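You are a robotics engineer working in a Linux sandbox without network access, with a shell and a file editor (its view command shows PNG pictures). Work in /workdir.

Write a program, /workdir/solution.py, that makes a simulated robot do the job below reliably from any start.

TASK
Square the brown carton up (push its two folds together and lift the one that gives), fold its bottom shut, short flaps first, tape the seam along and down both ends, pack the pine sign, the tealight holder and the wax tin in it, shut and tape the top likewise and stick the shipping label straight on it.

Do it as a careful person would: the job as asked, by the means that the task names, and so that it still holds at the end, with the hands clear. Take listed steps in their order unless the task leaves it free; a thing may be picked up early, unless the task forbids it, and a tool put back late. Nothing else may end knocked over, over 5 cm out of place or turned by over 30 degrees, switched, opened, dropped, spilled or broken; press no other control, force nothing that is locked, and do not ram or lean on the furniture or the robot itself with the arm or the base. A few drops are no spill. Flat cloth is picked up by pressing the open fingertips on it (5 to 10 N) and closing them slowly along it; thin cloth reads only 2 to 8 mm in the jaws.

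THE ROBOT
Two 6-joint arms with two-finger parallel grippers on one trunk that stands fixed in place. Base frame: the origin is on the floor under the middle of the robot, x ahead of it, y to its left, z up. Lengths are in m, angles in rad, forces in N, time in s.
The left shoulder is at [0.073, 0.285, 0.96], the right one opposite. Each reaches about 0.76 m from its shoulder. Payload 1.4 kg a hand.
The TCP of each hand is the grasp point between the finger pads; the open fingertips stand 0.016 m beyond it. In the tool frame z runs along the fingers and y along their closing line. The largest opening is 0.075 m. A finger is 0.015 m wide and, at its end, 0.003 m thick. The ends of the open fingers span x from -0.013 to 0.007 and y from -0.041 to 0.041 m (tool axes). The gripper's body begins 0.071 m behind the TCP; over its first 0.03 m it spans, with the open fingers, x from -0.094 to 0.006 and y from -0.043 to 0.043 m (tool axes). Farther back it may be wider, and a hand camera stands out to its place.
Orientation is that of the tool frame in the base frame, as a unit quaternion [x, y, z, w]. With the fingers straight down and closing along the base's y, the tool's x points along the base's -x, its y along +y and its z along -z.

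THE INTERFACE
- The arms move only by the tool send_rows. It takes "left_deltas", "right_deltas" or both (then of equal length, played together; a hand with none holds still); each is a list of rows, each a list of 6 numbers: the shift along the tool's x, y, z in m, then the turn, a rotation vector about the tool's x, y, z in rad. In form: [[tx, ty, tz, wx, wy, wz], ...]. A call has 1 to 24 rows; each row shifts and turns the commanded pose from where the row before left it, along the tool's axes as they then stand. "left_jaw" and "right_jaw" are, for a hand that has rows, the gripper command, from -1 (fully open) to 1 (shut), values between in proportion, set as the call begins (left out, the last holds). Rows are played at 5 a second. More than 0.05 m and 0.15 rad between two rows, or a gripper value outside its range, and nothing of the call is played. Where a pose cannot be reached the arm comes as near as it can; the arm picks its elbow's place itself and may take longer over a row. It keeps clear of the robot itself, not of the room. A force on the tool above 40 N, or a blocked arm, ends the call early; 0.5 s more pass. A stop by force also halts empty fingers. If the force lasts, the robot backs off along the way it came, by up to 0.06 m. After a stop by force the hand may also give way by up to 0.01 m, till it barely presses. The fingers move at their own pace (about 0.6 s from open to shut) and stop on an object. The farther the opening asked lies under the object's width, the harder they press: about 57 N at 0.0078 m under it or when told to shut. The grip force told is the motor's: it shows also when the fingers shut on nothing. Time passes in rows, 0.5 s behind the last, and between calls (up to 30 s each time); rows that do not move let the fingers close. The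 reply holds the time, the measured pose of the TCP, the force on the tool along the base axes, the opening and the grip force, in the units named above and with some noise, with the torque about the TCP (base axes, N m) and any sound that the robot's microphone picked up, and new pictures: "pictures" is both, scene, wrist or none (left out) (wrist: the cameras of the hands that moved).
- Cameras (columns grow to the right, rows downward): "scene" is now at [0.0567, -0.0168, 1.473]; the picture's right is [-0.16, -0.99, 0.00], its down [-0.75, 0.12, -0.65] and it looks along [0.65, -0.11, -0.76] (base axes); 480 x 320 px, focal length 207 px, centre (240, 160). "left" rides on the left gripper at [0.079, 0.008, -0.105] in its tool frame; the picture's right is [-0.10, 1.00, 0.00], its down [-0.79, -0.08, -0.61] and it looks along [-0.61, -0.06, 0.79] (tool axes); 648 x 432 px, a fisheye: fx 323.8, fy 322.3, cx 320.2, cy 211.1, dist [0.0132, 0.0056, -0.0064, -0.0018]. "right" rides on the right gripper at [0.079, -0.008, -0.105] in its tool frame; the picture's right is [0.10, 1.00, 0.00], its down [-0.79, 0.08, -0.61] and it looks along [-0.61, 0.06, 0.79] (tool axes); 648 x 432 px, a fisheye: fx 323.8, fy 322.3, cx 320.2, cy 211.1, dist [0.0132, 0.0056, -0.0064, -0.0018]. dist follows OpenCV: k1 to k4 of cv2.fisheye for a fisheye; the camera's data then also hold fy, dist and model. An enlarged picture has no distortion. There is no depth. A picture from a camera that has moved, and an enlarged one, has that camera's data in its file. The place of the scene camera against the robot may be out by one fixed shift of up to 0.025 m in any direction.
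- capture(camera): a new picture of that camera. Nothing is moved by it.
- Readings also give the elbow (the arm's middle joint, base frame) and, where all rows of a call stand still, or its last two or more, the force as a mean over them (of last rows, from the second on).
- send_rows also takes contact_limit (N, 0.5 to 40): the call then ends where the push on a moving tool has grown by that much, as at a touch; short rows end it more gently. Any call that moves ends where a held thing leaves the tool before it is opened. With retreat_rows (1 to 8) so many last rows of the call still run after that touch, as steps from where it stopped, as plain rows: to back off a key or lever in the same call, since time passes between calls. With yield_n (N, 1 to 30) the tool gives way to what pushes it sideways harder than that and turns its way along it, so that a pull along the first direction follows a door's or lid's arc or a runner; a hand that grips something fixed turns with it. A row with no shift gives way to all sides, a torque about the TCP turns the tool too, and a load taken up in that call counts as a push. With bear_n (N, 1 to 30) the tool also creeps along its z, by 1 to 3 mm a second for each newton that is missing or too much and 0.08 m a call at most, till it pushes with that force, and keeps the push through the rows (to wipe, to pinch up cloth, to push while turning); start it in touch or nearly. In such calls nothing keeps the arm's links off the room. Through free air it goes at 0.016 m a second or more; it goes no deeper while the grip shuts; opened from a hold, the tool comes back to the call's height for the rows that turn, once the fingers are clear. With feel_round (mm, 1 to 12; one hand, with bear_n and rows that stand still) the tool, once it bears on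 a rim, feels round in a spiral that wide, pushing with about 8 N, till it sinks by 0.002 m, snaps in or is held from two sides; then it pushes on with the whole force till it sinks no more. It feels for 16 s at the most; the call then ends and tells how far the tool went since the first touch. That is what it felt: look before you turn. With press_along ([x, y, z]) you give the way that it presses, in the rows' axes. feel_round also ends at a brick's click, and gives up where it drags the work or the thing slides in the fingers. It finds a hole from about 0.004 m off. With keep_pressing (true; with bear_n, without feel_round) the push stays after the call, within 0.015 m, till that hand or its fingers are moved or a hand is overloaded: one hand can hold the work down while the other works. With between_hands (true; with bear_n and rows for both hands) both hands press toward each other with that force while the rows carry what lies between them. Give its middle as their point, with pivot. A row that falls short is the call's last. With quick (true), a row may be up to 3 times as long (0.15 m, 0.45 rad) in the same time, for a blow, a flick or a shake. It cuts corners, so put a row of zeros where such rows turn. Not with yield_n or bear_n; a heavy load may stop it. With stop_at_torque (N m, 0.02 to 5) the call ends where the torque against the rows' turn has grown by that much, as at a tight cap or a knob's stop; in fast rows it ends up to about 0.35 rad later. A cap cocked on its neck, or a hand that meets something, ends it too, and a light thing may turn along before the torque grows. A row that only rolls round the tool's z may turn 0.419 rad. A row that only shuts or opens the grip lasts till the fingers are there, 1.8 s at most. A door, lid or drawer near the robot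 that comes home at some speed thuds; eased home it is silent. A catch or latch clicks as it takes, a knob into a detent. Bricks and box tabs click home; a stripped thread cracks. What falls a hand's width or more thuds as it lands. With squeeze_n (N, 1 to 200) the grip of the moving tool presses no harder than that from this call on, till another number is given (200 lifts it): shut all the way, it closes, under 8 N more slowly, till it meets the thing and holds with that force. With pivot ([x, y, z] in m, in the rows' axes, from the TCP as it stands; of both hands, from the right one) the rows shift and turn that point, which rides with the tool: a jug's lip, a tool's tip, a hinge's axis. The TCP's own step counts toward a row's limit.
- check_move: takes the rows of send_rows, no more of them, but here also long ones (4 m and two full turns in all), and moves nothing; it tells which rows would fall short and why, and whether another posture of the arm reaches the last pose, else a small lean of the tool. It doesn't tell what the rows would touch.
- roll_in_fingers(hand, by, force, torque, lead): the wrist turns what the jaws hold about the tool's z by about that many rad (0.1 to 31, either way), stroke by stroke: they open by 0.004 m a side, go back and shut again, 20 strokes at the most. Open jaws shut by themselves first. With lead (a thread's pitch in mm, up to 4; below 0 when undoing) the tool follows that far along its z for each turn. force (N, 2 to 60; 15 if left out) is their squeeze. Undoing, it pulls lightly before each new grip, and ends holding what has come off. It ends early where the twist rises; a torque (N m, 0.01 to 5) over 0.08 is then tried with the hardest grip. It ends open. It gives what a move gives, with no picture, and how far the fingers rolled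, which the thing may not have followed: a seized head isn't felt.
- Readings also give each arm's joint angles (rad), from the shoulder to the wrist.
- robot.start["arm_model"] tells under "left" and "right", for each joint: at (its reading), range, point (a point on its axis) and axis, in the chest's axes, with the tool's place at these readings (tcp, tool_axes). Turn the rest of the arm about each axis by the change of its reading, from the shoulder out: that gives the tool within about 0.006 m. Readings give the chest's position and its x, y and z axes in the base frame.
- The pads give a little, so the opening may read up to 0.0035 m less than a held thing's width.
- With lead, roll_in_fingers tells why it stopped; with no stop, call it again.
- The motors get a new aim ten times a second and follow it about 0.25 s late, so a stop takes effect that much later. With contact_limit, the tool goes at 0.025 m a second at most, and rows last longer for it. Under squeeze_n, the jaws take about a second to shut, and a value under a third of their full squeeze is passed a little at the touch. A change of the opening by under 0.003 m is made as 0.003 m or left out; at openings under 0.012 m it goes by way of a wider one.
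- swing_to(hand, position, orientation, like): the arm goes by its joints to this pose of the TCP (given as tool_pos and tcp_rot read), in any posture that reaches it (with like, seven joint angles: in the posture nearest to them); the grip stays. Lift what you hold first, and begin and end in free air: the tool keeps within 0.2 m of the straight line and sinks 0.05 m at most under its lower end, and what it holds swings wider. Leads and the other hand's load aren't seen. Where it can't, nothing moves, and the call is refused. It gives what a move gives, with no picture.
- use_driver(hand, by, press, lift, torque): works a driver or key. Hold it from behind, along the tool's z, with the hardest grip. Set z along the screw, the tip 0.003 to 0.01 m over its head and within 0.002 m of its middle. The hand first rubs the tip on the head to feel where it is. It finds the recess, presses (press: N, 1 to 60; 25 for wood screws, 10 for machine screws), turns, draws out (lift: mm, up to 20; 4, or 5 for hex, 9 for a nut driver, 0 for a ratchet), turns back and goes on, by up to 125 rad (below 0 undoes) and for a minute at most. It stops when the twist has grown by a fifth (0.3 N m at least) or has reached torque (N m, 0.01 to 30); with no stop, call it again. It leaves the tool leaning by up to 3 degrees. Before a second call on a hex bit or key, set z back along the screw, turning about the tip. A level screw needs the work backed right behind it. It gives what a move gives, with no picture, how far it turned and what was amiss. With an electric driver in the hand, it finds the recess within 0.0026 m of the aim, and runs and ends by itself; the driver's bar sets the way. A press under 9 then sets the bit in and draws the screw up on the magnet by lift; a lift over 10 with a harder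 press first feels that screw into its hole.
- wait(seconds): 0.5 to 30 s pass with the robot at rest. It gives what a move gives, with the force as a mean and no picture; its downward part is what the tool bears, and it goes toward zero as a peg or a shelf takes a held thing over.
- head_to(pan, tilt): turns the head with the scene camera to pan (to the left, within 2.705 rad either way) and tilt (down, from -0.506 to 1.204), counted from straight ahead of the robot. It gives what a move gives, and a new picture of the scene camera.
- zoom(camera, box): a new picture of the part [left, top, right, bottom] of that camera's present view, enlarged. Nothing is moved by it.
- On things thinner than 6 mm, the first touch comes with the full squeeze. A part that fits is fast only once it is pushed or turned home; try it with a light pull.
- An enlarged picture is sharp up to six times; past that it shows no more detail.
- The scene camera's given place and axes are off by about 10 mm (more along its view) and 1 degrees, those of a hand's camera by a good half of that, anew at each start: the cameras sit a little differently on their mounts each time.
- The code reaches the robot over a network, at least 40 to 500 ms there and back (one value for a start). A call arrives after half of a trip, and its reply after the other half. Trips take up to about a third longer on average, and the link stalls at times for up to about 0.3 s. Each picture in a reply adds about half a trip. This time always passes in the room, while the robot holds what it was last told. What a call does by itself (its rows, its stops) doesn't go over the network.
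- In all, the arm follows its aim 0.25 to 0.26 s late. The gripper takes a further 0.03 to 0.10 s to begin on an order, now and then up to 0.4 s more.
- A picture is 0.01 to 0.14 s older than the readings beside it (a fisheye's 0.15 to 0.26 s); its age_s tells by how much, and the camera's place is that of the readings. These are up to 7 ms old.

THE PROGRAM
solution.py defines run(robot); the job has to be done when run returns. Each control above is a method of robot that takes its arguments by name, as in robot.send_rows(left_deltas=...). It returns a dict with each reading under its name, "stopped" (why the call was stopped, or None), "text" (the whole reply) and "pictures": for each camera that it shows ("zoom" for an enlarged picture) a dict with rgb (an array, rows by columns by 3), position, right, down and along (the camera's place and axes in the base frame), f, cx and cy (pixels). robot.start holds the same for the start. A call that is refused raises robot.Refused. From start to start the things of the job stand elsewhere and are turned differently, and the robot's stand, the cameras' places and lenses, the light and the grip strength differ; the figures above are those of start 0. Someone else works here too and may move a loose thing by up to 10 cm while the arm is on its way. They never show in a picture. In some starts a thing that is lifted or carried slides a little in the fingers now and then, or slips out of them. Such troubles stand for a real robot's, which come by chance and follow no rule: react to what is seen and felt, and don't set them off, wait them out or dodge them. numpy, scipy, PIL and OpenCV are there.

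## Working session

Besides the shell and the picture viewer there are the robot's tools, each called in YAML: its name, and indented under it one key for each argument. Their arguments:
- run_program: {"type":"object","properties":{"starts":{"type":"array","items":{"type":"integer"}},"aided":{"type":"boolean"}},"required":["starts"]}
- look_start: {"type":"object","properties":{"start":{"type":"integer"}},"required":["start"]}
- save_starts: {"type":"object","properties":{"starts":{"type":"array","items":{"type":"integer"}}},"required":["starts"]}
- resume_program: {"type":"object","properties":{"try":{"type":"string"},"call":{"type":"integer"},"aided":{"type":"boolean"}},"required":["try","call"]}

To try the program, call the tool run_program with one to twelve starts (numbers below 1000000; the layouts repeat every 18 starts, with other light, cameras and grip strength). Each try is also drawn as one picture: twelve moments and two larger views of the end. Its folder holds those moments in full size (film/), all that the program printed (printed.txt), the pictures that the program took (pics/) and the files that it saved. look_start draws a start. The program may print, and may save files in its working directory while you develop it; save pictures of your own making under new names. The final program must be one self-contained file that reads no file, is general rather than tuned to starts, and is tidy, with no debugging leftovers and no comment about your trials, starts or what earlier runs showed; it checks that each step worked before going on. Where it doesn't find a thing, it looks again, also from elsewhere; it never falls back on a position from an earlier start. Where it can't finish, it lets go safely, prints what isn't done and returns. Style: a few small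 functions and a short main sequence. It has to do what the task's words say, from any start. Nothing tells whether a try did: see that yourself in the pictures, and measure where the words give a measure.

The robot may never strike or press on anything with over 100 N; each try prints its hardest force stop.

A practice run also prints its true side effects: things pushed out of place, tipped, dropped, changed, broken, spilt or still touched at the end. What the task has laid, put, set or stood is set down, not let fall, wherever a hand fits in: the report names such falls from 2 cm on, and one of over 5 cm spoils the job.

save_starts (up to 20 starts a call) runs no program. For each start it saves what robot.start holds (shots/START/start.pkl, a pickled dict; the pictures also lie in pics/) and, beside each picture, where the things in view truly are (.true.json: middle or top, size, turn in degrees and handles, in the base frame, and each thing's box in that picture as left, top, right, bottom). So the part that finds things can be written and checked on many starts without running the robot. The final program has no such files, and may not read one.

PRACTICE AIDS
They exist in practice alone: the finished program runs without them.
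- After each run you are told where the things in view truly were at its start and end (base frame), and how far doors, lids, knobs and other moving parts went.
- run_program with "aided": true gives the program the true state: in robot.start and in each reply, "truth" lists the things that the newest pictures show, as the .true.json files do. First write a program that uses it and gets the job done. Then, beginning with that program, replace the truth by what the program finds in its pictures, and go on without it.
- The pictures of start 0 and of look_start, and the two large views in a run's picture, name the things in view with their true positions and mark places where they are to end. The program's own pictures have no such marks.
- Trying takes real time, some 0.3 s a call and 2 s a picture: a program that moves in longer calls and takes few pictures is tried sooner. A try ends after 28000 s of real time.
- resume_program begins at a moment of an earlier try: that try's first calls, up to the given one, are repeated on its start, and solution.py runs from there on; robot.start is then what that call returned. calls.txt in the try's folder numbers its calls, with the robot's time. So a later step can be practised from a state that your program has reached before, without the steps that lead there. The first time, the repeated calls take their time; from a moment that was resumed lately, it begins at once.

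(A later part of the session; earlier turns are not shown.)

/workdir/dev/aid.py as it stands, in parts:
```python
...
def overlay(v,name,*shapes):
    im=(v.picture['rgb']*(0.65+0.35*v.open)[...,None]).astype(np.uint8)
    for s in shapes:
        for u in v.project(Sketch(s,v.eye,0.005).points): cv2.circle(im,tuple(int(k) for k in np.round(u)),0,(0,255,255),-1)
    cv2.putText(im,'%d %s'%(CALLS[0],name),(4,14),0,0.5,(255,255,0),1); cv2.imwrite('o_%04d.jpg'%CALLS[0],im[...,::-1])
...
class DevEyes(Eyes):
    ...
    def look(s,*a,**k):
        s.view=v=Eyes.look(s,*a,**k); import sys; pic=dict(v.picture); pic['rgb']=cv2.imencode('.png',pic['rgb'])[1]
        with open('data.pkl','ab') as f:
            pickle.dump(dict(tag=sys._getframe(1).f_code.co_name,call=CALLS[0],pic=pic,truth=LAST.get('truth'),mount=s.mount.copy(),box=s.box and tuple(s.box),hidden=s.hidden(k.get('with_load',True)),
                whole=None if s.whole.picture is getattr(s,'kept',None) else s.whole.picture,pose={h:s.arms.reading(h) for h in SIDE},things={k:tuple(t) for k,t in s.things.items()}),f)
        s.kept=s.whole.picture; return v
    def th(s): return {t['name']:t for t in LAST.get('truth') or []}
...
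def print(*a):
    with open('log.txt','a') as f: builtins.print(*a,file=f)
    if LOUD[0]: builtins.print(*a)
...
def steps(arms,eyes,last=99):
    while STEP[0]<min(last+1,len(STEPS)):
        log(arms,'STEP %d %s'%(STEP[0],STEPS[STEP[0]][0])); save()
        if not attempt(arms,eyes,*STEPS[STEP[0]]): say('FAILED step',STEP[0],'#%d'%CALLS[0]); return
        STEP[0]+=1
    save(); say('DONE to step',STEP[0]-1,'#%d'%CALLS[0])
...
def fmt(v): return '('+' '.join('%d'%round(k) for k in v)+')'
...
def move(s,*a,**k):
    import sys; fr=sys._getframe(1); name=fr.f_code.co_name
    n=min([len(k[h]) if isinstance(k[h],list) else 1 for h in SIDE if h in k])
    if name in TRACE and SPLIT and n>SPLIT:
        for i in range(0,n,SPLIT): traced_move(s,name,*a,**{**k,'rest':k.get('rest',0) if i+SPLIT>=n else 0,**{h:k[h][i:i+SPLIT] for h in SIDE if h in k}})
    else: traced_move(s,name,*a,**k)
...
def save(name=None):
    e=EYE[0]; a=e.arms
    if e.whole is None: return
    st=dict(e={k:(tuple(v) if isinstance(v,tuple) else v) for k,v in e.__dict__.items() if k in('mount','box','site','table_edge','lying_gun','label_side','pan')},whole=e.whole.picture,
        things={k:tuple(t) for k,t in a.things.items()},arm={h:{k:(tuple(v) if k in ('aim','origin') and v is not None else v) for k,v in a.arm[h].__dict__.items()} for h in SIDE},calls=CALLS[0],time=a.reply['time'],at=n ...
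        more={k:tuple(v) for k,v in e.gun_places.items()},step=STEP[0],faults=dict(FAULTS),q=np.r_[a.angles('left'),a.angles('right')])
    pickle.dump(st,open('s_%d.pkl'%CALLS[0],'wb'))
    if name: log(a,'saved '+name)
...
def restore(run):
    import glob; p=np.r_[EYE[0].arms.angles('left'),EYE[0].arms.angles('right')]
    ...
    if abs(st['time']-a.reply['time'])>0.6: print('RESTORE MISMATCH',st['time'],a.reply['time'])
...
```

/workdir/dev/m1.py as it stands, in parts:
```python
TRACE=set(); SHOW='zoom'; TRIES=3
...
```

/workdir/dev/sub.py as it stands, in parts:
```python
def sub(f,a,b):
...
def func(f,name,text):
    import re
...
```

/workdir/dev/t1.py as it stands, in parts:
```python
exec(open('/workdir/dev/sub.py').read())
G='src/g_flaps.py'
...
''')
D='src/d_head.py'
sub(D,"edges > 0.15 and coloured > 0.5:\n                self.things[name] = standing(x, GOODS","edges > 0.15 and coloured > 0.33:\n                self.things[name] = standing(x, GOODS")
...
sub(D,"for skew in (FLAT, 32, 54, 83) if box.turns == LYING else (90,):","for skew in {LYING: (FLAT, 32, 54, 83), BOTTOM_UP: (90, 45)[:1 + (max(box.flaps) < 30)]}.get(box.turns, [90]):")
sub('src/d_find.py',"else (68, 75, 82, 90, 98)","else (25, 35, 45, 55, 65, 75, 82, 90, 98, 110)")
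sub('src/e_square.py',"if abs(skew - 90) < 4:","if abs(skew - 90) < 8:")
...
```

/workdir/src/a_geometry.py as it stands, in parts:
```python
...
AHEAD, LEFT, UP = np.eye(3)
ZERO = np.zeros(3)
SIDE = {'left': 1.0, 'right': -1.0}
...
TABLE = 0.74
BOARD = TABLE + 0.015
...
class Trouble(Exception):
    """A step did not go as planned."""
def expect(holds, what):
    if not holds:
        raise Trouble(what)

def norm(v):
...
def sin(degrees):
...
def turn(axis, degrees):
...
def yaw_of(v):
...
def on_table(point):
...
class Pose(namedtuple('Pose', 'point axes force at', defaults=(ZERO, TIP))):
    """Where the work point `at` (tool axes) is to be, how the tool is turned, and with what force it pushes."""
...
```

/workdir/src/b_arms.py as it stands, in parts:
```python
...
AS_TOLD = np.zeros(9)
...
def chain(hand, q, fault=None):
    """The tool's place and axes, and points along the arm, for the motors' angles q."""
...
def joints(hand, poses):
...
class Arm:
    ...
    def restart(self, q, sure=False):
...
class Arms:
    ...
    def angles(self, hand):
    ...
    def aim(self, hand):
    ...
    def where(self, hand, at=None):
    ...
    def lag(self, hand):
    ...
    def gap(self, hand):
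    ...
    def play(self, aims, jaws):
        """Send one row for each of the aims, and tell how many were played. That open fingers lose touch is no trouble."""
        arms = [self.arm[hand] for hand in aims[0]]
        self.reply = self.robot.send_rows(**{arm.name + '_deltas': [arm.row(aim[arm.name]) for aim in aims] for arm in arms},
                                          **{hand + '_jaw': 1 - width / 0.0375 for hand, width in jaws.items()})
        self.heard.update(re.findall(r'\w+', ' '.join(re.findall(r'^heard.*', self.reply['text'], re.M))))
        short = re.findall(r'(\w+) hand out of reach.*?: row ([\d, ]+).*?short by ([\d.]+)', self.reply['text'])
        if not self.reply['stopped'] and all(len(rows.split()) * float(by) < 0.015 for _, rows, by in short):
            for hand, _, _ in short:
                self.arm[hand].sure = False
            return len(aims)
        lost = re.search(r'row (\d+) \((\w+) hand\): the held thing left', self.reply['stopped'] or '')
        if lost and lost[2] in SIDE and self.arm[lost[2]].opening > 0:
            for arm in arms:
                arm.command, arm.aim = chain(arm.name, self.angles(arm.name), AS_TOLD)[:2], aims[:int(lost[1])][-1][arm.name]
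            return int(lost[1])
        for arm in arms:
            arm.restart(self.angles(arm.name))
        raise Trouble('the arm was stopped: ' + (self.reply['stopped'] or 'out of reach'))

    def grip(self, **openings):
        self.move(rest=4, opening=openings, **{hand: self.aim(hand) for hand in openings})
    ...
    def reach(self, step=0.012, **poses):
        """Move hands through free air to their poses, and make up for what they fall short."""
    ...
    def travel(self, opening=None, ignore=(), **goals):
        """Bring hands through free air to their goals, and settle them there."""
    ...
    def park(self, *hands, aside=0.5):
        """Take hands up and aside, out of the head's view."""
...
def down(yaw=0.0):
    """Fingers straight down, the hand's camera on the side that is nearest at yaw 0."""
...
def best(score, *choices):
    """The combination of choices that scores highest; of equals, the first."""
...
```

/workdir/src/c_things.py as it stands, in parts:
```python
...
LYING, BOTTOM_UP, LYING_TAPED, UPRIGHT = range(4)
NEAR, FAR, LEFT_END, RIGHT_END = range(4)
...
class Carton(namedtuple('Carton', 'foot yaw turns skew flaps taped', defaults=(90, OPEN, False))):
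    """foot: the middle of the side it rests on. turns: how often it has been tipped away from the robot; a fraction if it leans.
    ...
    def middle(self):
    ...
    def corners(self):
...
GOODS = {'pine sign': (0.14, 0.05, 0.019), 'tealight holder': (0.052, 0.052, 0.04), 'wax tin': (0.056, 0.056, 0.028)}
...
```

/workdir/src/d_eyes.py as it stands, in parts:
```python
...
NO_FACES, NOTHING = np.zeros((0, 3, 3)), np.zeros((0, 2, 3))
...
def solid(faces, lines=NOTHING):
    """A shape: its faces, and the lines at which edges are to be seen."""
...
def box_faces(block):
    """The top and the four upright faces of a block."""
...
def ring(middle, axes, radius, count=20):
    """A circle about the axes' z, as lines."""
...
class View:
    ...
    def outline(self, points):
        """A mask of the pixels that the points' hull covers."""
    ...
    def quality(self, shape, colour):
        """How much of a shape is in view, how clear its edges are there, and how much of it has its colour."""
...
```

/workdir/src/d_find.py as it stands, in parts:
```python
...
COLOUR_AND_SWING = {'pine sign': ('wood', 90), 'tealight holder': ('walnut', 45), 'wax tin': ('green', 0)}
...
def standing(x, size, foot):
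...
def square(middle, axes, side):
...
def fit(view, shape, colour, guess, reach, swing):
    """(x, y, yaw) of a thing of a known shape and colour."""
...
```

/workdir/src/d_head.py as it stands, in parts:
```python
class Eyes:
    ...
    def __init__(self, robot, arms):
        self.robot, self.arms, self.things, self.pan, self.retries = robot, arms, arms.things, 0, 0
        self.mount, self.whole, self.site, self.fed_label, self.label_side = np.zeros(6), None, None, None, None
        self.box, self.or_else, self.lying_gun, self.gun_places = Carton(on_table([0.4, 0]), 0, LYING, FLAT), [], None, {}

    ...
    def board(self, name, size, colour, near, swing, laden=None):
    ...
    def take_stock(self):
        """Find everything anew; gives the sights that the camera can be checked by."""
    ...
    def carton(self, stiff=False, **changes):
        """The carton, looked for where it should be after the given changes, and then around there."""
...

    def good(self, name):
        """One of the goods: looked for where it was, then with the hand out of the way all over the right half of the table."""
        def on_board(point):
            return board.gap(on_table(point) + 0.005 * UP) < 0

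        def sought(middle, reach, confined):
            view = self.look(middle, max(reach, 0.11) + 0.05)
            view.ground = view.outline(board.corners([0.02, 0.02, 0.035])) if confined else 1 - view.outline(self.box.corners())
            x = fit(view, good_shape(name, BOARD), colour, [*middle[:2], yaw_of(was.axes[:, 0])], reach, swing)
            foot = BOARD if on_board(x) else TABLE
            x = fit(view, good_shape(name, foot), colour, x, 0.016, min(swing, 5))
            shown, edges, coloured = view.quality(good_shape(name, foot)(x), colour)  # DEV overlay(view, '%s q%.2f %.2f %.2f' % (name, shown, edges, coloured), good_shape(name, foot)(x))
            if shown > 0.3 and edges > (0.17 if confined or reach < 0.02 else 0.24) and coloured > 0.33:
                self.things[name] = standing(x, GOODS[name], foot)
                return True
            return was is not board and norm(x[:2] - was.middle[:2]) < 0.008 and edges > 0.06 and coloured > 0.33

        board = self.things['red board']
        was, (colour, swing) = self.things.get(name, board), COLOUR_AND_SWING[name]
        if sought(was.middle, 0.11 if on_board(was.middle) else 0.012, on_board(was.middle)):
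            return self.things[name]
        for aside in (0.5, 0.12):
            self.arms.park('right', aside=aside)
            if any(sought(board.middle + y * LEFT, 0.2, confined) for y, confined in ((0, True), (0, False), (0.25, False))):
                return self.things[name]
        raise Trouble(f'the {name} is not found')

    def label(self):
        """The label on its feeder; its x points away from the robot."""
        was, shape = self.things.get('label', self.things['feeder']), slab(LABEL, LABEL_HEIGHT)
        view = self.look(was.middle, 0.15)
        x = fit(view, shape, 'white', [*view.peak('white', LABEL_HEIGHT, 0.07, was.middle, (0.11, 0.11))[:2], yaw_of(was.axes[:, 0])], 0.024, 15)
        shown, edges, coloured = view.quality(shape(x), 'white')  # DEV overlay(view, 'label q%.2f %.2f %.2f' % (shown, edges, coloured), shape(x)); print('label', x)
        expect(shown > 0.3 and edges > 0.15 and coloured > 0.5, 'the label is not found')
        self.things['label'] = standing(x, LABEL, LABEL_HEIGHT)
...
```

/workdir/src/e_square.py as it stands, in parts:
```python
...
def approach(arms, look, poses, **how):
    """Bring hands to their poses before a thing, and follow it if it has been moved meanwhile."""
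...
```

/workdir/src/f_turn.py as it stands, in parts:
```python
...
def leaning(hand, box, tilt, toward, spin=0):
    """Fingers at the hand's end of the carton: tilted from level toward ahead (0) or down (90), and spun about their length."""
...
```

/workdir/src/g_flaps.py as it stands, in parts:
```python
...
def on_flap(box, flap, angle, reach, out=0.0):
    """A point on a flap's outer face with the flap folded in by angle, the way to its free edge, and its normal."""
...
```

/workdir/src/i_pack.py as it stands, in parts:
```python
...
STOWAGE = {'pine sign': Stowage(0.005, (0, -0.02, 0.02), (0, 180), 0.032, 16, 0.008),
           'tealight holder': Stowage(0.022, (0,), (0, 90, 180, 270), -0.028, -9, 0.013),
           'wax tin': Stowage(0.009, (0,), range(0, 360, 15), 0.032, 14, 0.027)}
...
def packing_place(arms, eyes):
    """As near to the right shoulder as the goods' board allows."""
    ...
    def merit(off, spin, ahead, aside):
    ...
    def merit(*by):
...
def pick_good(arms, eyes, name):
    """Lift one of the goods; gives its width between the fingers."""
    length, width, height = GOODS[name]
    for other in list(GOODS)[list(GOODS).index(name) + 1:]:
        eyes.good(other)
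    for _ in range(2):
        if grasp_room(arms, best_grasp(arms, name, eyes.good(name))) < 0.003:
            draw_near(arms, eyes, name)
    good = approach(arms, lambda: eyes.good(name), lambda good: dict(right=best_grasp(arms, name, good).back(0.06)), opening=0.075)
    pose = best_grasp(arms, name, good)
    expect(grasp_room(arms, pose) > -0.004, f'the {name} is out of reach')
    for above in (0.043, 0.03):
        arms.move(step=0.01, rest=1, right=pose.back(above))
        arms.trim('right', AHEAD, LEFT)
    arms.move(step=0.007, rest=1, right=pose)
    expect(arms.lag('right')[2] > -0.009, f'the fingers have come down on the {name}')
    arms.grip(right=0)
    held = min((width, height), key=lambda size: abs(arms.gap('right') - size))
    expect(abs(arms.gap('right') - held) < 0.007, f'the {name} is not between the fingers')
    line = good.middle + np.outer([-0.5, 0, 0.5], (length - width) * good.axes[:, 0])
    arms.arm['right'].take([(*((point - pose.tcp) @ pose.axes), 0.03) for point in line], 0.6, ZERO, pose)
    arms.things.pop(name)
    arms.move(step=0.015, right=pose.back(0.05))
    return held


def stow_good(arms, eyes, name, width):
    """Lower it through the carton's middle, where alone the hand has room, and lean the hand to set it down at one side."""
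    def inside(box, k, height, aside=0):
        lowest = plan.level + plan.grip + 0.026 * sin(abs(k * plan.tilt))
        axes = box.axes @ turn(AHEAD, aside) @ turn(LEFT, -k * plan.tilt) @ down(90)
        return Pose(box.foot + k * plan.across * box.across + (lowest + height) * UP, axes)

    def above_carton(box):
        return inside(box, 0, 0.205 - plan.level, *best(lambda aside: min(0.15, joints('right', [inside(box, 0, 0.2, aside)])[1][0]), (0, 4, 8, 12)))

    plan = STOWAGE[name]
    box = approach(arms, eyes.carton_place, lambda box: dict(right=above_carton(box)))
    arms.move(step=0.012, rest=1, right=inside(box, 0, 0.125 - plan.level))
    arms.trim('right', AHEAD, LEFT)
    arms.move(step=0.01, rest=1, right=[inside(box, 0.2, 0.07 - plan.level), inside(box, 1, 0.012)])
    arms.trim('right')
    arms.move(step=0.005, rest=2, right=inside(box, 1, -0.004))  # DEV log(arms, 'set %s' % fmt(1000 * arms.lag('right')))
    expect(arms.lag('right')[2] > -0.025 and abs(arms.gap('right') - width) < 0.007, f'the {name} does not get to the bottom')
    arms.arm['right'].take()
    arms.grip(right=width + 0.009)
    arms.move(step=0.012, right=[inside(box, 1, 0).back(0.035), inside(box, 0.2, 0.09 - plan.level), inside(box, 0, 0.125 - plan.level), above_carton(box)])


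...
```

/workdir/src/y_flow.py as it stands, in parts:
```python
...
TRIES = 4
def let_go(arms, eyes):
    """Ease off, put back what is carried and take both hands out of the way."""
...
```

```bash
cd /workdir; sed -n 190,260p runs/217_start312/log.txt | cut -c1-200; cat runs/217_start312/defl.txt | tail -20
```

```text
     #604 heard: rip
1184 #614 BOX 3 (0.434 0.025) y-39 a90[90 90 90 90] TRUE 3 (0.573 0.115) y-55 a90[90 90 92 98] Q 0.84 -0.06 0.46
1184 #615 BOX 3 (0.521 0.080) y-56 a90[90 90 90 90] TRUE 3 (0.573 0.115) y-55 a90[90 90 92 98] Q 0.78 0.08 0.71
Trouble shutting and taping the top: the carton is not found
#615 T seal>run_strip>carton>find_carton: the carton is not found
1184 #616 > let_go
     #618 heard: snap
1199 #622 down 22 held up 2 F(1 1 0)
1200 #623 down 11 held up 6 F(0 0 1)
1202 #624 down 2 held up 10 F(1 1 2)
1212 #633 BOX 3 (0.574 0.116) y-56 a90[90 90 90 90] ?
1212 #636 > shift
{'left': (50, 58, 90), 'right': (44, 70, -90)} [-0.227, 0.012]
     #638 REACH left [0.644 0.216 0.81 ] [ 0.1  1.5  0.2  1.7 -0.7 -1.6] [-0.42]
1225 #640 BOX 3 (0.559 0.101) y-49 a90[90 90 90 90] TRUE 3 (0.562 0.090) y-57 a90[90 90 92 97] Q 0.33 0.06 0.71
1225 #641 BOX 3 (0.561 0.101) y-50 a90[90 90 90 90] TRUE 3 (0.562 0.090) y-57 a90[90 90 92 97] Q 0.37 0.07 0.73
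Trouble shutting and taping the top: the carton is not found
#641 T seal>slide>shift>approach>carton_place>carton>find_carton: the carton is not found
FAILED step 13 #642
597 travel right 101 0.33 0.0 9.6 [-0.03  0.17 -0.    0.23 -0.12 -0.11]
598 travel right 116 0.35 0.0 4.6 [-0.03  0.15  0.05  0.24 -0.12 -0.14]
599 seal right 140 0.40 14.0 6.1 [-0.08  0.12  0.12  0.21 -0.2  -0.15]
602 roll left 34 0.14 0.0 1.6 [-0.01 -0.01 -0.   -0.12  0.02 -0.  ]
603 roll left 47 0.13 0.0 9.5 [-0.01 -0.02 -0.05 -0.06  0.03  0.02]
605 roll left 53 0.14 5.0 11.1 [ 0.01 -0.05 -0.05 -0.04  0.02  0.01]
606 roll left 57 0.15 5.0 10.9 [ 0.01 -0.05 -0.05 -0.05  0.01 -0.  ]
607 roll left 63 0.18 1.0 9.8 [ 0.01 -0.05 -0.05 -0.07 -0.01 -0.03]
608 roll left 53 0.19 0.0 9.5 [ 0.01 -0.05 -0.   -0.13 -0.02 -0.03]
611 roll left 42 0.15 7.0 10.5 [ 0.03  0.01 -0.04 -0.1   0.02  0.01]
612 roll left 37 0.16 7.0 10.7 [ 0.03  0.01 -0.05 -0.09  0.03  0.03]
613 run_strip right 99 0.36 0.0 9.0 [-0.02  0.08  0.08  0.21 -0.17 -0.08]
617 let_go right 89 0.32 0.0 7.9 [-0.    0.11  0.02  0.27 -0.1  -0.12]
619 let_go left 37 0.07 0.0 9.2 [ 0.01 -0.05 -0.04  0.02 -0.05 -0.03]
620 travel left 14 0.06 0.0 15.0 [ 0.01 -0.   -0.03  0.03 -0.05 -0.03]
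628 withdraw right 68 0.30 0.0 4.6 [ 0.    0.13 -0.06  0.32 -0.14 -0.14]
629 travel right 76 0.37 0.0 5.3 [ 0.07 -0.1  -0.18  0.22 -0.37  0.06]
638 travel left 6 0.06 0.0 17.0 [-0.    0.02 -0.02  0.04 -0.02 -0.02]
638 travel right 104 0.33 0.0 9.5 [ 0.    0.18  0.04  0.07 -0.08 -0.06]
639 travel right 157 0.37 0.0 3.0 [ 0.02  0.16  0.12  0.12 -0.    0.06]
```

```bash
cd /workdir; grep -h "^Trouble.*stopped" runs/2[01]*/log.txt runs/21*/printed.txt 2>/dev/null | sed 's/.*the arm was stopped: //; s/[0-9]\+/N/g' | sort | uniq -c | sort -rn | cut -c1-260; grep -n -B12 -A14 "blocked" runs/217_start313/log.txt | cut -c1-200; tail -25 runs/217_start313/defl.txt
```

```text
      7 stopped in row N (right hand): the held thing left the tool; the commanded pose is now the measured one
      7 stopped in row N (right hand): the force on the tool passed its limit at N N (the readings are from after the stop); the commanded pose is now the measured one
      5 stopped in row N (left hand): the held thing left the tool; the commanded pose is now the measured one
      5 stopped in row N (left hand): the force on the tool passed its limit at N N (the readings are from after the stop); the commanded pose is now the measured one
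      4 out of reach
      3 stopped in row N (left hand): the arm was blocked; the commanded pose is now the measured one
      1 stopped in row N (left hand): the arm was blocked (arm near the robot's body); the commanded pose is now the measured one
148- 964 #525 BOX 3 (0.411 -0.039) y-37 a90[89 92 90 90]
149- 964 #525 > pick_gun
150- 971 #529 pick held up 0
151- 982 #536 held gun off [-1. -1. -0.] [ 0. -0.  1.] true [-0.  4. -1.]
152- 982 #536 > tack
153-     #538 heard: rip
154-     #539 heard: rip
155-     #540 heard: rip
156-     #541 heard: snap
157- 996 #543 BOX 3 (0.416 -0.036) y-36 a90[89 92 90 90]
158-1008 #549 held gun off [-1. -3. -1.] [-1. -1.  1.] true [-1.  3. -1.]
159-1008 #549 > run_strip
160:Trouble shutting and taping the top: the arm was stopped: stopped in row 9 (left hand): the arm was blocked; the commanded pose is now the measured one
161:#550 T seal>run_strip>go>roll>play>play: the arm was stopped: stopped in row 9 (left hand): the arm was blocked; the commanded pose is now the measured
162-1011 #551 > let_go
163-1028 #558 down 22 held up 1 F(0 -2 0)
164-1029 #559 down 11 held up 2 F(0 0 0)
165-1030 #560 down 2 held up 2 F(1 0 -1)
166-1031 #561 down -7 held up 8 F(0 0 2)
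167-1047 #575 > pick_gun
168-1053 #579 pick held up 1
169-1065 #586 held gun off [ 0. -1.  1.] [ 0. -1.  1.] true [ 1.  4. -0.]
170-1073 #590 held gun off [-2. -2. -1.] [-0. -0.  1.] true [-3.  3. -3.]
171-1073 #590 > run_strip
172-     #593 heard: rip
173-     #594 heard: rip
174-     #595 heard: rip
175-     #598 heard: rip
554 let_go left 46 0.11 0.0 8.7 [-0.01 -0.03 -0.07  0.02  0.01 -0.03]
584 travel left 53 0.18 0.0 9.8 [-0.01 -0.05 -0.   -0.12 -0.03 -0.01]
585 travel left 35 0.12 0.0 2.6 [-0.01 -0.01 -0.01 -0.1   0.01 -0.01]
588 seal right 66 0.22 14.0 15.7 [ 0.    0.07  0.04 -0.01 -0.2   0.01]
589 seal left 50 0.13 0.0 11.0 [-0.   -0.01 -0.07 -0.05  0.03 -0.  ]
591 roll left 37 0.14 0.0 0.7 [-0.   -0.01 -0.01 -0.13  0.02  0.  ]
592 roll left 51 0.14 0.0 9.3 [-0.01 -0.02 -0.06 -0.06  0.03  0.  ]
593 roll left 43 0.19 6.0 8.6 [ 0.03 -0.03 -0.01  0.01  0.12  0.14]
594 roll left 55 0.16 5.0 10.7 [ 0.02 -0.06 -0.04  0.01  0.1   0.11]
595 roll left 60 0.15 5.0 10.7 [ 0.03 -0.06 -0.04  0.    0.08  0.08]
596 roll left 56 0.15 1.0 8.6 [ 0.01 -0.05 -0.04 -0.05 -0.01 -0.03]
597 roll left 59 0.19 0.0 9.3 [ 0.   -0.06 -0.01 -0.12 -0.02 -0.04]
605 run_strip right 58 0.21 14.0 14.2 [ 0.01  0.07  0.03 -0.01 -0.19  0.01]
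608 roll left 35 0.21 6.0 5.1 [-0.02  0.01  0.01  0.   -0.12 -0.13]
609 roll left 35 0.20 6.0 4.9 [-0.03  0.02 -0.    0.01 -0.11 -0.12]
610 roll left 36 0.12 4.0 12.4 [-0.04 -0.04  0.02  0.02 -0.06 -0.07]
611 roll left 55 0.13 0.0 10.0 [-0.01 -0.05 -0.05 -0.02  0.   -0.01]
686 release_label right 43 0.13 8.0 10.3 [ 0.01  0.05  0.04  0.05 -0.04 -0.02]
692 rub_label left 67 0.20 13.0 16.7 [-0.01  0.08  0.06  0.02  0.13  0.  ]
698 rub_label right 59 0.19 7.0 10.2 [ 0.01  0.06  0.04  0.08 -0.05  0.01]
699 rub_label right 49 0.15 7.0 9.7 [-0.01  0.02  0.05  0.1  -0.04 -0.02]
705 rub_label right 54 0.16 7.0 11.3 [ 0.01  0.06  0.04  0.05 -0.05  0.  ]
706 rub_label right 44 0.14 7.0 8.4 [-0.01  0.01  0.04  0.09 -0.04 -0.03]
711 rub_label right 55 0.17 7.0 9.3 [ 0.01  0.05  0.04  0.06 -0.05  0.01]
712 rub_label right 44 0.14 7.0 8.0 [-0.    0.01  0.04  0.09 -0.05 -0.02]
```

```bash
cd /workdir; awk '$1>530 && $1<600' runs/217_start312/defl.txt; echo; awk '$1>535 && $1<590' runs/217_start313/defl.txt; sed -n 550,600p runs/217_start312/calls.txt | tr '\n' ';' | cut -c1-1200
```

```text
532 crease_long_flap right 67 0.19 7.0 9.8 [ 0.    0.06  0.05  0.08 -0.02  0.01]
541 shut_long_flaps right 62 0.19 8.0 11.3 [-0.    0.05  0.05  0.09 -0.03 -0.  ]
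542 shut_long_flaps right 100 0.33 13.0 15.9 [-0.    0.09  0.06  0.18 -0.04 -0.01]
543 shut_long_flaps right 104 0.34 13.5 15.6 [-0.01  0.08  0.06  0.19 -0.03 -0.02]
550 pick_gun left 45 0.09 0.0 8.6 [-0.   -0.07 -0.03  0.04 -0.08 -0.01]
555 let_go right 89 0.30 0.0 5.7 [ 0.01  0.08  0.02  0.2  -0.02 -0.01]
556 withdraw left 14 0.04 0.0 16.7 [0.01 0.02 0.   0.01 0.02 0.01]
557 withdraw right 96 0.37 0.0 7.4 [-0.    0.09 -0.01  0.3  -0.02 -0.05]
559 travel right 74 0.36 0.0 6.9 [ 0.05 -0.07 -0.2   0.22 -0.36  0.06]
569 travel right 82 0.31 0.0 7.1 [ 0.01  0.13 -0.02  0.2  -0.06 -0.04]
571 reach right 104 0.35 0.0 4.7 [-0.01  0.11  0.03  0.22 -0.03 -0.04]
572 reach right 84 0.31 0.0 7.4 [ 0.01  0.05  0.03  0.24 -0.04 -0.03]
573 reach right 84 0.31 0.0 6.2 [ 0.01  0.05  0.02  0.24 -0.04 -0.03]
574 shut_long_flaps right 124 0.42 8.0 6.2 [ 0.    0.08  0.07  0.27 -0.06 -0.03]
575 shut_long_flaps right 155 0.51 13.0 10.1 [-0.    0.08  0.11  0.32 -0.07 -0.03]
576 shut_long_flaps right 159 0.53 13.5 9.7 [-0.    0.08  0.11  0.34 -0.07 -0.03]
583 pick_gun left 45 0.09 0.0 8.2 [-0.01 -0.06 -0.04  0.06 -0.08 -0.  ]
584 seal left 42 0.08 0.0 7.8 [-0.01 -0.07  0.    0.06 -0.08 -0.  ]
586 travel left 46 0.17 0.0 7.1 [-0.01 -0.05  0.   -0.13 -0.03 -0.01]
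587 travel left 44 0.16 0.0 7.8 [-0.02 -0.05  0.   -0.11 -0.   -0.01]
594 withdraw right 92 0.37 0.0 6.8 [-0.    0.03  0.    0.35 -0.03 -0.05]
597 travel right 101 0.33 0.0 9.6 [-0.03  0.17 -0.    0.23 -0.12 -0.11]
598 travel right 116 0.35 0.0 4.6 [-0.03  0.15  0.05  0.24 -0.12 -0.14]
599 seal right 140 0.40 14.0 6.1 [-0.08  0.12  0.12  0.21 -0.2  -0.15]

537 roll left 32 0.12 0.0 1.6 [ 0.01 -0.01 -0.01 -0.11 -0.03 -0.05]
541 roll left 32 0.08 0.0 12.3 [ 0.01 -0.01 -0.05 -0.03 -0.03 -0.02]
547 seal right 70 0.22 14.0 16.0 [-0.    0.09  0.03 -0.02 -0.2   0.01]
548 seal left 39 0.14 0.0 0.8 [ 0.01 -0.01 -0.01 -0.11  0.01 -0.01]
554 let_go left 46 0.11 0.0 8.7 [-0.01 -0.03 -0.07  0.02  0.01 -0.03]
584 travel left 53 0.18 0.0 9.8 [-0.01 -0.05 -0.   -0.12 -0.03 -0.01]
585 travel left 35 0.12 0.0 2.6 [-0.01 -0.01 -0.01 -0.1   0.01 -0.01]
588 seal right 66 0.22 14.0 15.7 [ 0.    0.07  0.04 -0.01 -0.2   0.01]
589 seal left 50 0.13 0.0 11.0 [-0.   -0.01 -0.07 -0.05  0.03 -0.  ]
550 1077.6 s send_rows;551 1078.9 s send_rows;552 1079.1 s zoom;553 1080.6 s send_rows;554 1080.8 s zoom;555 1083.4 s send_rows;556 1085.1 s send_rows;557 1086.8 s send_rows;558 1087.8 s swing_to;559 1091.9 s send_rows;560 1093.1 s head_to;561 1093.5 s zoom;562 1093.9 s zoom;563 1094.4 s zoom;564 1095.4 s zoom;565 1095.8 s zoom;566 1096.4 s zoom;567 1098.5 s send_rows;568 1098.7 s zoom;569 1103.0 s send_rows;570 1103.2 s zoom;571 1104.9 s send_rows;572 1106.2 s send_rows;573 1107.5 s send_rows;574 1109.4 s send_rows;575 1110.7 s send_rows;576 1112.1 s send_rows;577 1112.3 s zoom;578 1112.8 s zoom;579 1117.2 s send_rows;580 1117.3 s zoom;581 1119.7 s send_rows;582 1121.4 s send_rows;583 1122.7 s send_rows;584 1124.0 s send_rows;585 1124.2 s zoom;586 1130.1 s send_rows;587 1131.4 s send_rows;588 1131.6 s zoom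;589 1133.6 s send_rows;590 1136.0 s send_rows;591 1137.7 s send_rows;592 1139.4 s send_rows;593 1142.7 s send_rows;594 1145.4 s send_rows;595 1145.7 s zoom;596 1146.2 s zoom;597 1151.9 s send_rows;598 1153.5 s send_rows;599 1156.4 s send_rows;600 1158.7 s send_rows;
```

```bash
cd /workdir; python3 - <<'E'
exec(open('/workdir/dev/sub.py').read())
sub('src/b_arms.py','''        if lost and lost[2] in SIDE and self.arm[lost[2]].opening > 0:
            for arm in arms:
                arm.command, arm.aim = chain(arm.name, self.angles(arm.name), AS_TOLD)[:2], aims[:int(lost[1])][-1][arm.name]
            return int(lost[1])
        for arm in arms:
            arm.restart(self.angles(arm.name))
''','''        if lost and lost[2] in SIDE and self.arm[lost[2]].opening > 0:
            for hand, arm in self.arm.items():
                arm.command, arm.aim = chain(hand, self.angles(hand), AS_TOLD)[:2], aims[:int(lost[1])][-1].get(hand, arm.aim)
            return int(lost[1])
        for hand, arm in self.arm.items():
            arm.sure = False
            if lost or arm in arms:
                arm.restart(self.angles(hand))
''')
E
cat dev/sub.py; for f in runs/19*/log.txt runs/2*/log.txt; do grep -H -E "^#[0-9]+ T .*(held thing left|slipped)|slipped out" $f | cut -c1-150; done | sed 's/the arm was stopped: //; s/\/log.txt//'| tail -60; grep -H -E "held thing|slipped" runs/212*/printed.txt | cut -c1-200
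```

```text
def sub(f,a,b):
    f='/workdir/'+f; s=open(f).read(); assert s.count(a)==1,(f,a,s.count(a)); open(f,'w').write(s.replace(a,b))
def func(f,name,text):
    import re
    f='/workdir/'+f; s=open(f).read(); m=re.search(r'^( *)def %s\('%name,s,re.M); assert m,name; ind=m.group(1)
    e=re.search(r'\n\n+(?= {0,%d}\S)'%len(ind),s[m.start():]); end=m.start()+e.start() if e else len(s.rstrip('\n'))
    open(f,'w').write(s[:m.start()]+text.strip('\n')+s[end:])
runs/194_start125:#384 T pack>pick_good>play>play: stopped in row 4 (right hand): the held thing left the tool; the comma
runs/200_start115:#438 T pack>pick_good>play>play: stopped in row 4 (right hand): the held thing left the tool; the comma
runs/200_start122:#375 T pack>pick_good>play>play: stopped in row 4 (right hand): the held thing left the tool; the comma
runs/200_start123:#525 T seal>run_strip><genexpr>>take_hold>roll>play>play: stopped in row 5 (left hand): the held thing 
runs/200_start129:#496 T seal>play>play: stopped in row 3 (left hand): the held thing left the tool; the commanded pose i
runs/204_start130:#380 T pack>pick_good>play>play: stopped in row 4 (right hand): the held thing left the tool; the comma
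runs/204_start138:#412 T pack>stow_good>approach>travel>play>play: stopped in row 7 (right hand): the held thing left the
runs/211_start218:#430 T pack>stow_good>approach>travel>play>play: stopped in row 1 (right hand): the held thing left the
runs/216_start154:#111 T move_gun>put_gun>set_down>travel>play>play: stopped in row 7 (left hand): the held thing left th
runs/217_start310:#480 T pack>stow_good>approach>travel>play>play: stopped in row 16 (right hand): the held thing left th
runs/217_start312:#553 T seal>travel>play>play: stopped in row 1 (left hand): the held thing left the tool; the commanded
runs/217_start315:#613 T move_gun>put_gun>set_down>play>play: stopped in row 6 (left hand): the held thing left the tool;
runs/212_start1008/printed.txt:Trouble packing the pine sign: the arm was stopped: stopped in row 4 (right hand): the held thing left the tool; the commanded pose is now the measured one
```

```bash
cd /workdir; cat src/a_geometry.py | sed -n 1,104p | grep -n -A14 -E "^class Block|^def approach"; grep -n -A16 -E "^def (board_gaps|choose_site|approach|slide)" src/*.py | cut -d- -f3- | cut -c1-190; cat dev/b.sh
```

```text
94:class Block(namedtuple('Block', 'middle axes half')):
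95-    """A thing's bounding box."""
96-
97-    def corners(self, margin=0.0):
98-        return self.middle + list(itertools.product((-1, 1), repeat=3)) * (self.half + margin) @ self.axes.T
99-
100-    def gap(self, points):
101-        out = np.abs((points - self.middle) @ self.axes) - self.half
102-        return norm(np.maximum(out, 0)) + np.minimum(out.max(-1), 0)
103-
104-
src/e_square.py:13:def approach(arms, look, poses, **how):
    """Bring hands to their poses before a thing, and follow it if it has been moved meanwhile."""
    thing = look()
    for limit in (0.015, 0.02, 0.025, 0.025):
        arms.travel(**poses(thing), **how)
        thing = look()
        if all(norm(pose.point - arms.aim(hand).point) < limit for hand, pose in poses(thing).items()):
            return thing
    raise Trouble('it does not stay in its place')


src/e_square.py:24:def board_gaps(arms, box):
    corners = box.corners() * [1, 1, 0] + (TABLE + 0.007) * UP
    return [arms.things[name].gap(corners).min() for name in ('black board', 'red board', 'leaflet')]


def fold_room(arms, box):
    """How much room the flat carton has, and the hands on the table beside its folds."""
    folds = box.foot + np.outer([HALF_LENGTH, -0.255], box.along) + 0.007 * UP
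    gaps = [2 * (arms.things[name].gap(folds).min() - need) for name, need in (('black board', 0.03), ('red board', 0.052))]
    hands = {hand: [Pose(fold + out * box.along - 0.012 * box.across, aimed(box, 0, lean))]
             for hand, fold, out, lean in zip(SIDE, folds, (0.013, -0.023), (-22, 43))}
    return min(0.015, *gaps, *board_gaps(arms, box), arms.room(['carton'], **hands) + 0.01)


def lay_out(arms, eyes):
    """Drag the flat carton to the nearest place where both folds are free and in easy reach."""
    def hands(box, height=0.0, force=0.0):

src/f_turn.py:53:def slide(arms, eyes, foot, yaw):
    """Bring the carton to a place, unless it is there."""
    for _ in range(4):
        box = eyes.carton()
        if norm(box.foot - foot) < 0.025 and abs(box.yaw - yaw) < 6:
            return
        shift(arms, eyes, foot, yaw)
    raise Trouble('the carton does not stay where it is brought')


def on_upper_flap(box, site, style, angle, lift=0.0):
    """The left hand on the lying carton's upper flap, as the carton rises by angle on its far edge and comes to the site."""
    aside, tilt = style
    k, beyond = np.interp(angle, [25, 72], [0, 1]), LONG_HINGE + (CARD if box.taped else FLAP)
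    axes = yawed((1 - k) * box.yaw)
    pivot = (1 - k) * (box.foot + beyond * box.across) + k * (site - (HALF_WIDTH + CARD) * AHEAD)
    edge = pivot + axes @ turn(LEFT, angle) @ [-LONG_HINGE - FLAP - beyond, aside, 2 * HALF_WIDTH + 1.5 * CARD] + lift * UP

src/f_turn.py:188:def choose_site(arms, box):
    """Where the carton is to stand: in easy reach, clear of the leaflet, and with room for the right hand."""
    def merit(x, y):
        black, red, leaflet = np.min([board_gaps(arms, Carton(on_table([x, y]), yaw, UPRIGHT)) for yaw in (0, taping_yaw((x, y)))], 0)
        return min(black, 0.02) + 2 * min(leaflet, 0.03) + 0.1 * min(red, 0.15) - 0.2 * abs(y - 0.03) - 0.1 * abs(x - 0.38)

    nearest = max(0.32, box.corners()[:, 0].min() + 0.085)
    return on_table(best(merit, nearest + np.arange(0, 0.07, 0.01), np.arange(-0.08, 0.12, 0.01)))


cd /workdir; cat src/[a-c]*.py $(ls src/d_*.py 2>/dev/null) src/[e-y]*.py dev/aid.py dev/$1.py | sed 's/  # DEV /; /' > solution.py; python3 -m py_compile solution.py
```

```bash
cd /workdir; cat src/[a-c]*.py src/d_*.py src/[e-y]*.py > /tmp/lib.py; cat > /tmp/r.py <<'E'
exec(open('/tmp/lib.py').read())
for x in (0.33,0.36,0.39,0.42,0.45):
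    out=[]
    for y in (-0.08,-0.04,0,0.03,0.06,0.09):
        box=Carton(on_table([x,y]),0,UPRIGHT); m=[]
        for name,plan in STOWAGE.items():
            def inside(k,height,aside=0):
                lowest = plan.level + plan.grip + 0.026 * sin(abs(k * plan.tilt))
                axes = box.axes @ turn(AHEAD, aside) @ turn(LEFT, -k * plan.tilt) @ down(90)
                return Pose(box.foot + k * plan.across * box.across + (lowest + height) * UP, axes)
            a=best(lambda aside: min(0.15, joints('right', [inside(0, 0.2, aside)])[1][0]), (0, 4, 8, 12))
            m.append(joints('right',[inside(0,0.205-plan.level,*a),inside(0,0.125-plan.level),inside(1,0)])[1].min())
        out.append(round(min(m),2))
    print(x,out)
E
python3 /tmp/r.py; sed -n '/#470/,$p' runs/217_start310/log.txt | cut -c1-160 | head -30; grep -h "STEP 9" -A1 runs/21[167]*/log.txt | grep BOX | awk '{print $5,$6}' | sort | tr '\n' ' '
```

```text
0.33 [np.float64(0.19), np.float64(0.2), np.float64(0.22), np.float64(0.18), np.float64(0.09), np.float64(-0.16)]
0.36 [np.float64(0.2), np.float64(0.22), np.float64(0.16), np.float64(0.09), np.float64(-0.08), np.float64(-0.21)]
0.39 [np.float64(0.2), np.float64(0.15), np.float64(0.07), np.float64(-0.07), np.float64(-0.17), np.float64(-0.38)]
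0.42 [np.float64(0.12), np.float64(0.06), np.float64(-0.13), np.float64(-0.18), np.float64(-0.34), np.float64(-0.55)]
0.45 [np.float64(0.01), np.float64(-0.18), np.float64(-0.19), np.float64(-0.35), np.float64(-0.53), np.float64(-0.74)]
```

```bash
cd /workdir; cp -r src src_bak217; grep -n -A8 "^def leaning" src/*.py | cut -d- -f3-; python3 - <<'E'
exec(open('/workdir/dev/sub.py').read())
func('src/g_flaps.py','tow','''
def tow(arms, eyes, foot, yaw, hand='right'):
    """Pinch the standing carton's far flap and slide the carton by it to a place."""
    def pinch(box, force=ZERO, lift=0.0):
        point = on_flap(box, FAR, angle, 0.058 + lift, -0.002)[0] + 0.045 * SIDE[hand] * box.along
        return {hand: Pose(point, turn(box.along, -angle) @ leaning(hand, box, tilt, 90), force, ZERO)}

    arms.park(*(name for name, arm in arms.arm.items() if arm.origin is None))
    angle, tilt = eyes.carton().flaps[FAR], np.interp(max(eyes.box.foot[0], foot[0]), [0.37, 0.45], [42, 28])
    held = box = approach(arms, eyes.carton_place, lambda box: pinch(box, lift=0.045), opening=0.05)
    arms.reach(**pinch(box))
    arms.grip(**{hand: 0})
    expect(0.0005 < arms.gap(hand) < 0.008, 'the far flap is not between the fingers')
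    for _ in range(3):
        held = held._replace(foot=held.foot + foot - box.foot, yaw=held.yaw + yaw - box.yaw)
        arms.move(step=0.012, rest=1, **pinch(held, -2 * UP))
        box = eyes.carton(stiff=True, foot=foot, yaw=yaw)
        if norm(box.foot - foot) < 0.01 and abs(box.yaw - yaw) < 3:
            break
    arms.move(rest=3, opening=0.03, **pinch(held))
    arms.move(step=0.015, **pinch(held, lift=0.055))
''')
E
cat > /tmp/r.py <<'E'
exec(open('/tmp/lib.py').read())
for x in (0.33,0.36,0.39,0.42,0.45):
  for tilt in (np.interp(x,[0.37,0.45],[42,28]),28,20):
    out=[]
    for y in (-0.08,-0.04,0,0.03,0.06):
        box=Carton(on_table([x,y]),0,UPRIGHT); m=[]
        ps=[Pose(on_flap(box, FAR, 0, 0.058 + l, -0.002)[0] + 0.045 * box.along, leaning('left', box, tilt, 90), ZERO, ZERO) for l in (0,0.055)]
        out.append(round(float(joints('left',ps)[1].min()),2))
    print(x,round(tilt),out)
E
python3 /tmp/r.py
```

```text
src/e_square.py:121:def leaning_place(arms, box):
    """How far to the side the carton is leant over: where both hands have room beside it."""
    def merit(y):
        return sum(room_at_fold(arms, hand, box._replace(foot=on_table([box.foot[0], y]))) for hand in SIDE) - 0.02 * y

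    return max(np.arange(-0.09, 0.06, 0.01), key=merit)


def press_over(arms, eyes):

src/f_turn.py:4:def leaning(hand, box, tilt, toward, spin=0):
    """Fingers at the hand's end of the carton: tilted from level toward ahead (0) or down (90), and spun about their length."""
    inward, lean = -SIDE[hand] * box.along, cos(toward) * box.across - sin(toward) * UP
    return frame(cos(tilt) * inward + sin(tilt) * lean, lean) @ yawed(spin)


def touching(point, normal, axes, force=0.0):
    """The leading edge of the fingertips on a surface, pressing on it."""
    return Pose(point, axes, -force * normal, np.array([np.interp(normal @ axes[:, 0], [-0.1, 0.1], [0.005, -0.011]), 0, 0.015]))
0.33 42 [0.88, 0.84, 0.8, 0.75, 0.67]
0.33 28 [0.68, 0.62, 0.56, 0.52, 0.49]
0.33 20 [0.57, 0.5, 0.43, 0.38, 0.35]
0.36 42 [0.76, 0.79, 0.74, 0.68, 0.61]
0.36 28 [0.65, 0.6, 0.55, 0.51, 0.48]
0.36 20 [0.55, 0.48, 0.42, 0.37, 0.34]
0.39 38 [0.61, 0.73, 0.71, 0.65, 0.57]
0.39 28 [0.63, 0.58, 0.54, 0.5, 0.48]
0.39 20 [0.52, 0.46, 0.4, 0.37, 0.34]
0.42 33 [0.5, 0.6, 0.61, 0.59, 0.55]
0.42 28 [0.61, 0.57, 0.53, 0.5, 0.48]
0.42 20 [0.5, 0.45, 0.39, 0.36, 0.33]
0.45 28 [0.37, 0.45, 0.49, 0.48, 0.46]
0.45 28 [0.37, 0.45, 0.49, 0.48, 0.46]
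0.45 20 [0.49, 0.43, 0.39, 0.36, 0.33]
```

```bash
cd /workdir; python3 - <<'E'
exec(open('/workdir/dev/sub.py').read())
func('src/d_find.py','good_shape','''
def good_shape(name, size, foot):
    def shape(x):
        block = standing(x, size, foot)
        top = block.middle + block.half[2] * UP
        if name == 'wax tin':
            rim, height = ring(top, block.axes, 0.028, 16), 2 * block.half[2] * UP
            wall = np.concatenate([ring(top, block.axes, 0.027, 16), np.tile(-height, (16, 1, 1))], 1)
            return np.vstack([wall, square(top, block.axes, 0.039)]), np.vstack([rim, rim - [height, ZERO]])
        return solid(box_faces(block), ring(top, block.axes, 0.0204) if size == GOODS['tealight holder'] else NOTHING)
    return shape
''')
func('src/d_head.py','good','''
    def good(self, name):
        """One of the goods: looked for where it was, then with the hand out of the way all over the right half of the table.
        One that has been lifted may have fallen on its side."""
        def on_board(point):
            return board.gap(on_table(point) + 0.005 * UP) < 0

        def fitted(view, middle, reach, size, swing):
            x = fit(view, good_shape(name, size, BOARD), colour, [*middle[:2], yaw_of(was.axes[:, 0])], reach, swing)
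            foot = BOARD if on_board(x) else TABLE
            x = fit(view, good_shape(name, size, foot), colour, x, 0.016, min(swing, 5))
            return standing(x, size, foot), good_shape(name, size, foot)(x)

        def sought(middle, reach, confined):
            view = self.look(middle, max(reach, 0.11) + 0.05)
            view.ground = view.outline(board.corners([0.02, 0.02, 0.035])) if confined else 1 - view.outline(self.box.corners())
            good, shape = max((fitted(view, middle, reach, *way) for way in ways), key=lambda found: view.merit(found[1], colour))
            shown, edges, coloured = view.quality(shape, colour)  # DEV overlay(view, '%s q%.2f %.2f %.2f' % (name, shown, edges, coloured), shape)
            if shown > 0.3 and edges > (0.17 if confined or reach < 0.02 else 0.24) and coloured > 0.33:
                self.things[name] = good
                return True
            return was is not board and norm((good.middle - was.middle)[:2]) < 0.008 and edges > 0.06 and coloured > 0.33

        board, (length, width, height) = self.things['red board'], GOODS[name]
        was, (colour, swing) = self.things.get(name, board), COLOUR_AND_SWING[name]
        ways = [(GOODS[name], swing)] + [((length, height, width), 90)] * (name in self.lifted and name != 'wax tin')
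        if sought(was.middle, 0.11 if on_board(was.middle) else 0.012, on_board(was.middle)):
            return self.things[name]
        for aside in (0.5, 0.12):
            self.arms.park('right', aside=aside)
            if any(sought(board.middle + y * LEFT, 0.2, confined) for y, confined in ((0, True), (0, False), (0.25, False))):
                return self.things[name]
        raise Trouble(f'the {name} is not found')
''')
sub('src/d_head.py',"self.robot, self.arms, self.things, self.pan, self.retries = robot, arms, arms.things, 0, 0","self.robot, self.arms, self.things, self.pan, self.retries, self.lifted = robot, arms, arms.things, 0, 0, set()")
sub('src/i_pack.py',"    arms.things.pop(name)\n","    arms.things.pop(name)\n    eyes.lifted.add(name)\n")
sub('src/i_pack.py',"expect(arms.lag('right')[2] > -0.025 and","expect(arms.lag('right')[2] > (-0.04 if eyes.retries else -0.025) and")
func('src/i_pack.py','pack','''
def uncover(arms, eyes, name):
    """Whether a good lies on the table. The carton is drawn aside if it may hide the good or keep the hand from it."""
    with contextlib.suppress(Trouble):
        if arms.things['carton'].gap(eyes.good(name).middle) > 0.05:
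            return True
    tow(arms, eyes, packing_place(arms, eyes) + 0.11 * LEFT, 0, 'left')
    arms.park('left')
    with contextlib.suppress(Trouble):
        return eyes.good(name) is not None


def pack(arms, eyes, name):
    expect(name not in eyes.lifted or uncover(arms, eyes, name), f'the {name} is not found')
    width, place = pick_good(arms, eyes, name), packing_place(arms, eyes)
    if eyes.box.foot[1] > place[1] + 0.05:
        arms.travel(right=Pose(arms.things['red board'].middle + 0.11 * UP, arms.aim('right').axes))
        tow(arms, eyes, place, 0, 'left')
        arms.park('left')
    try:
        stow_good(arms, eyes, name, width)
    except Trouble:
        beside = eyes.box.block().gap(on_table(arms.where('right')) + 0.1 * UP)
        if arms.gap('right') > 0.01 or beside > 0.02:
            raise
        let_go(arms, eyes)
        if beside > -0.045 and uncover(arms, eyes, name):
            raise
        print(f'The {name} has slipped out into the carton.')
    arms.park('right')  # DEV overlay(eyes.look(eyes.box.middle, 0.12), 'in'); print([(n[:4], fmt(1000 * (t['centre'] - eyes.box.foot)), t['tilt']) for n, t in eyes.th().items() if n in GOODS])
''')
sub('dev/aid.py',"'label_side','pan')","'label_side','pan','lifted')")
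E
grep -n "good_shape" src/*.py dev/aid.py | cut -c1-120; tail -22 runs/217_start310/log.txt | cut -c1-170; cat > dev/m3.py <<'E'
LOUD=[1]; TRACE=set(); SHOW='zoom'; TRIES=3
def main(arms,eyes):
    restore('217_start310'); eyes.lifted={'pine sign'}
    let_go(arms,eyes); eyes.take_stock()
    steps(arms,eyes)
E
sh dev/b.sh m3
```

```text
src/d_find.py:35:def good_shape(name, size, foot):
src/d_head.py:124:            x = fit(view, good_shape(name, size, BOARD), colour, [*middle[:2], yaw_of(was.axes[:, 0])]
src/d_head.py:126:            x = fit(view, good_shape(name, size, foot), colour, x, 0.016, min(swing, 5))
src/d_head.py:127:            return standing(x, size, foot), good_shape(name, size, foot)(x)
 957 #466 STEP 9 packing the pine sign
 957 #466 > pick_good
 973 #478 > stow_good
 973 #479 BOX 3 (0.444 -0.078) y-0 a90[  6  -4 -25 -25]
     #480 heard: thud
Trouble packing the pine sign: the arm was stopped: stopped in row 16 (right hand): the held thing left the tool; the commanded pose is now the measured one
#480 T pack>stow_good>approach>travel>play>play: the arm was stopped: stopped in row 16 (right hand): the held thing left the tool; the commanded pose is now t
 978 #481 > let_go
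     #482 REACH left [0.218 0.504 1.035] [0.9 0.1 1.5 1.6 0.  0.1] [-0.04]
     #483 REACH right [ 0.482 -0.257  1.033] [ 0.1  0.7  0.7  1.6  0.2 -0.4] [-0.05]
 989 #490 BOX 3 (0.443 -0.078) y0 a90[  6  -3 -24 -22] ?
 989 #491 gun err [-0. -9.  0.] tilt 0
 989 #491 > pick_good
Trouble packing the pine sign: the pine sign is not found
#502 T pack>pick_good>good: the pine sign is not found
1003 #503 > let_go
     #505 REACH right [ 0.222 -0.12   1.029] [0.8 0.1 1.5 1.6 0.  0.1] [-0.05]
1015 #512 gun err [-0. -9.  0.] tilt 0
1015 #512 > pick_good
Trouble packing the pine sign: the pine sign is not found
#523 T pack>pick_good>good: the pine sign is not found
FAILED step 9 #524
```

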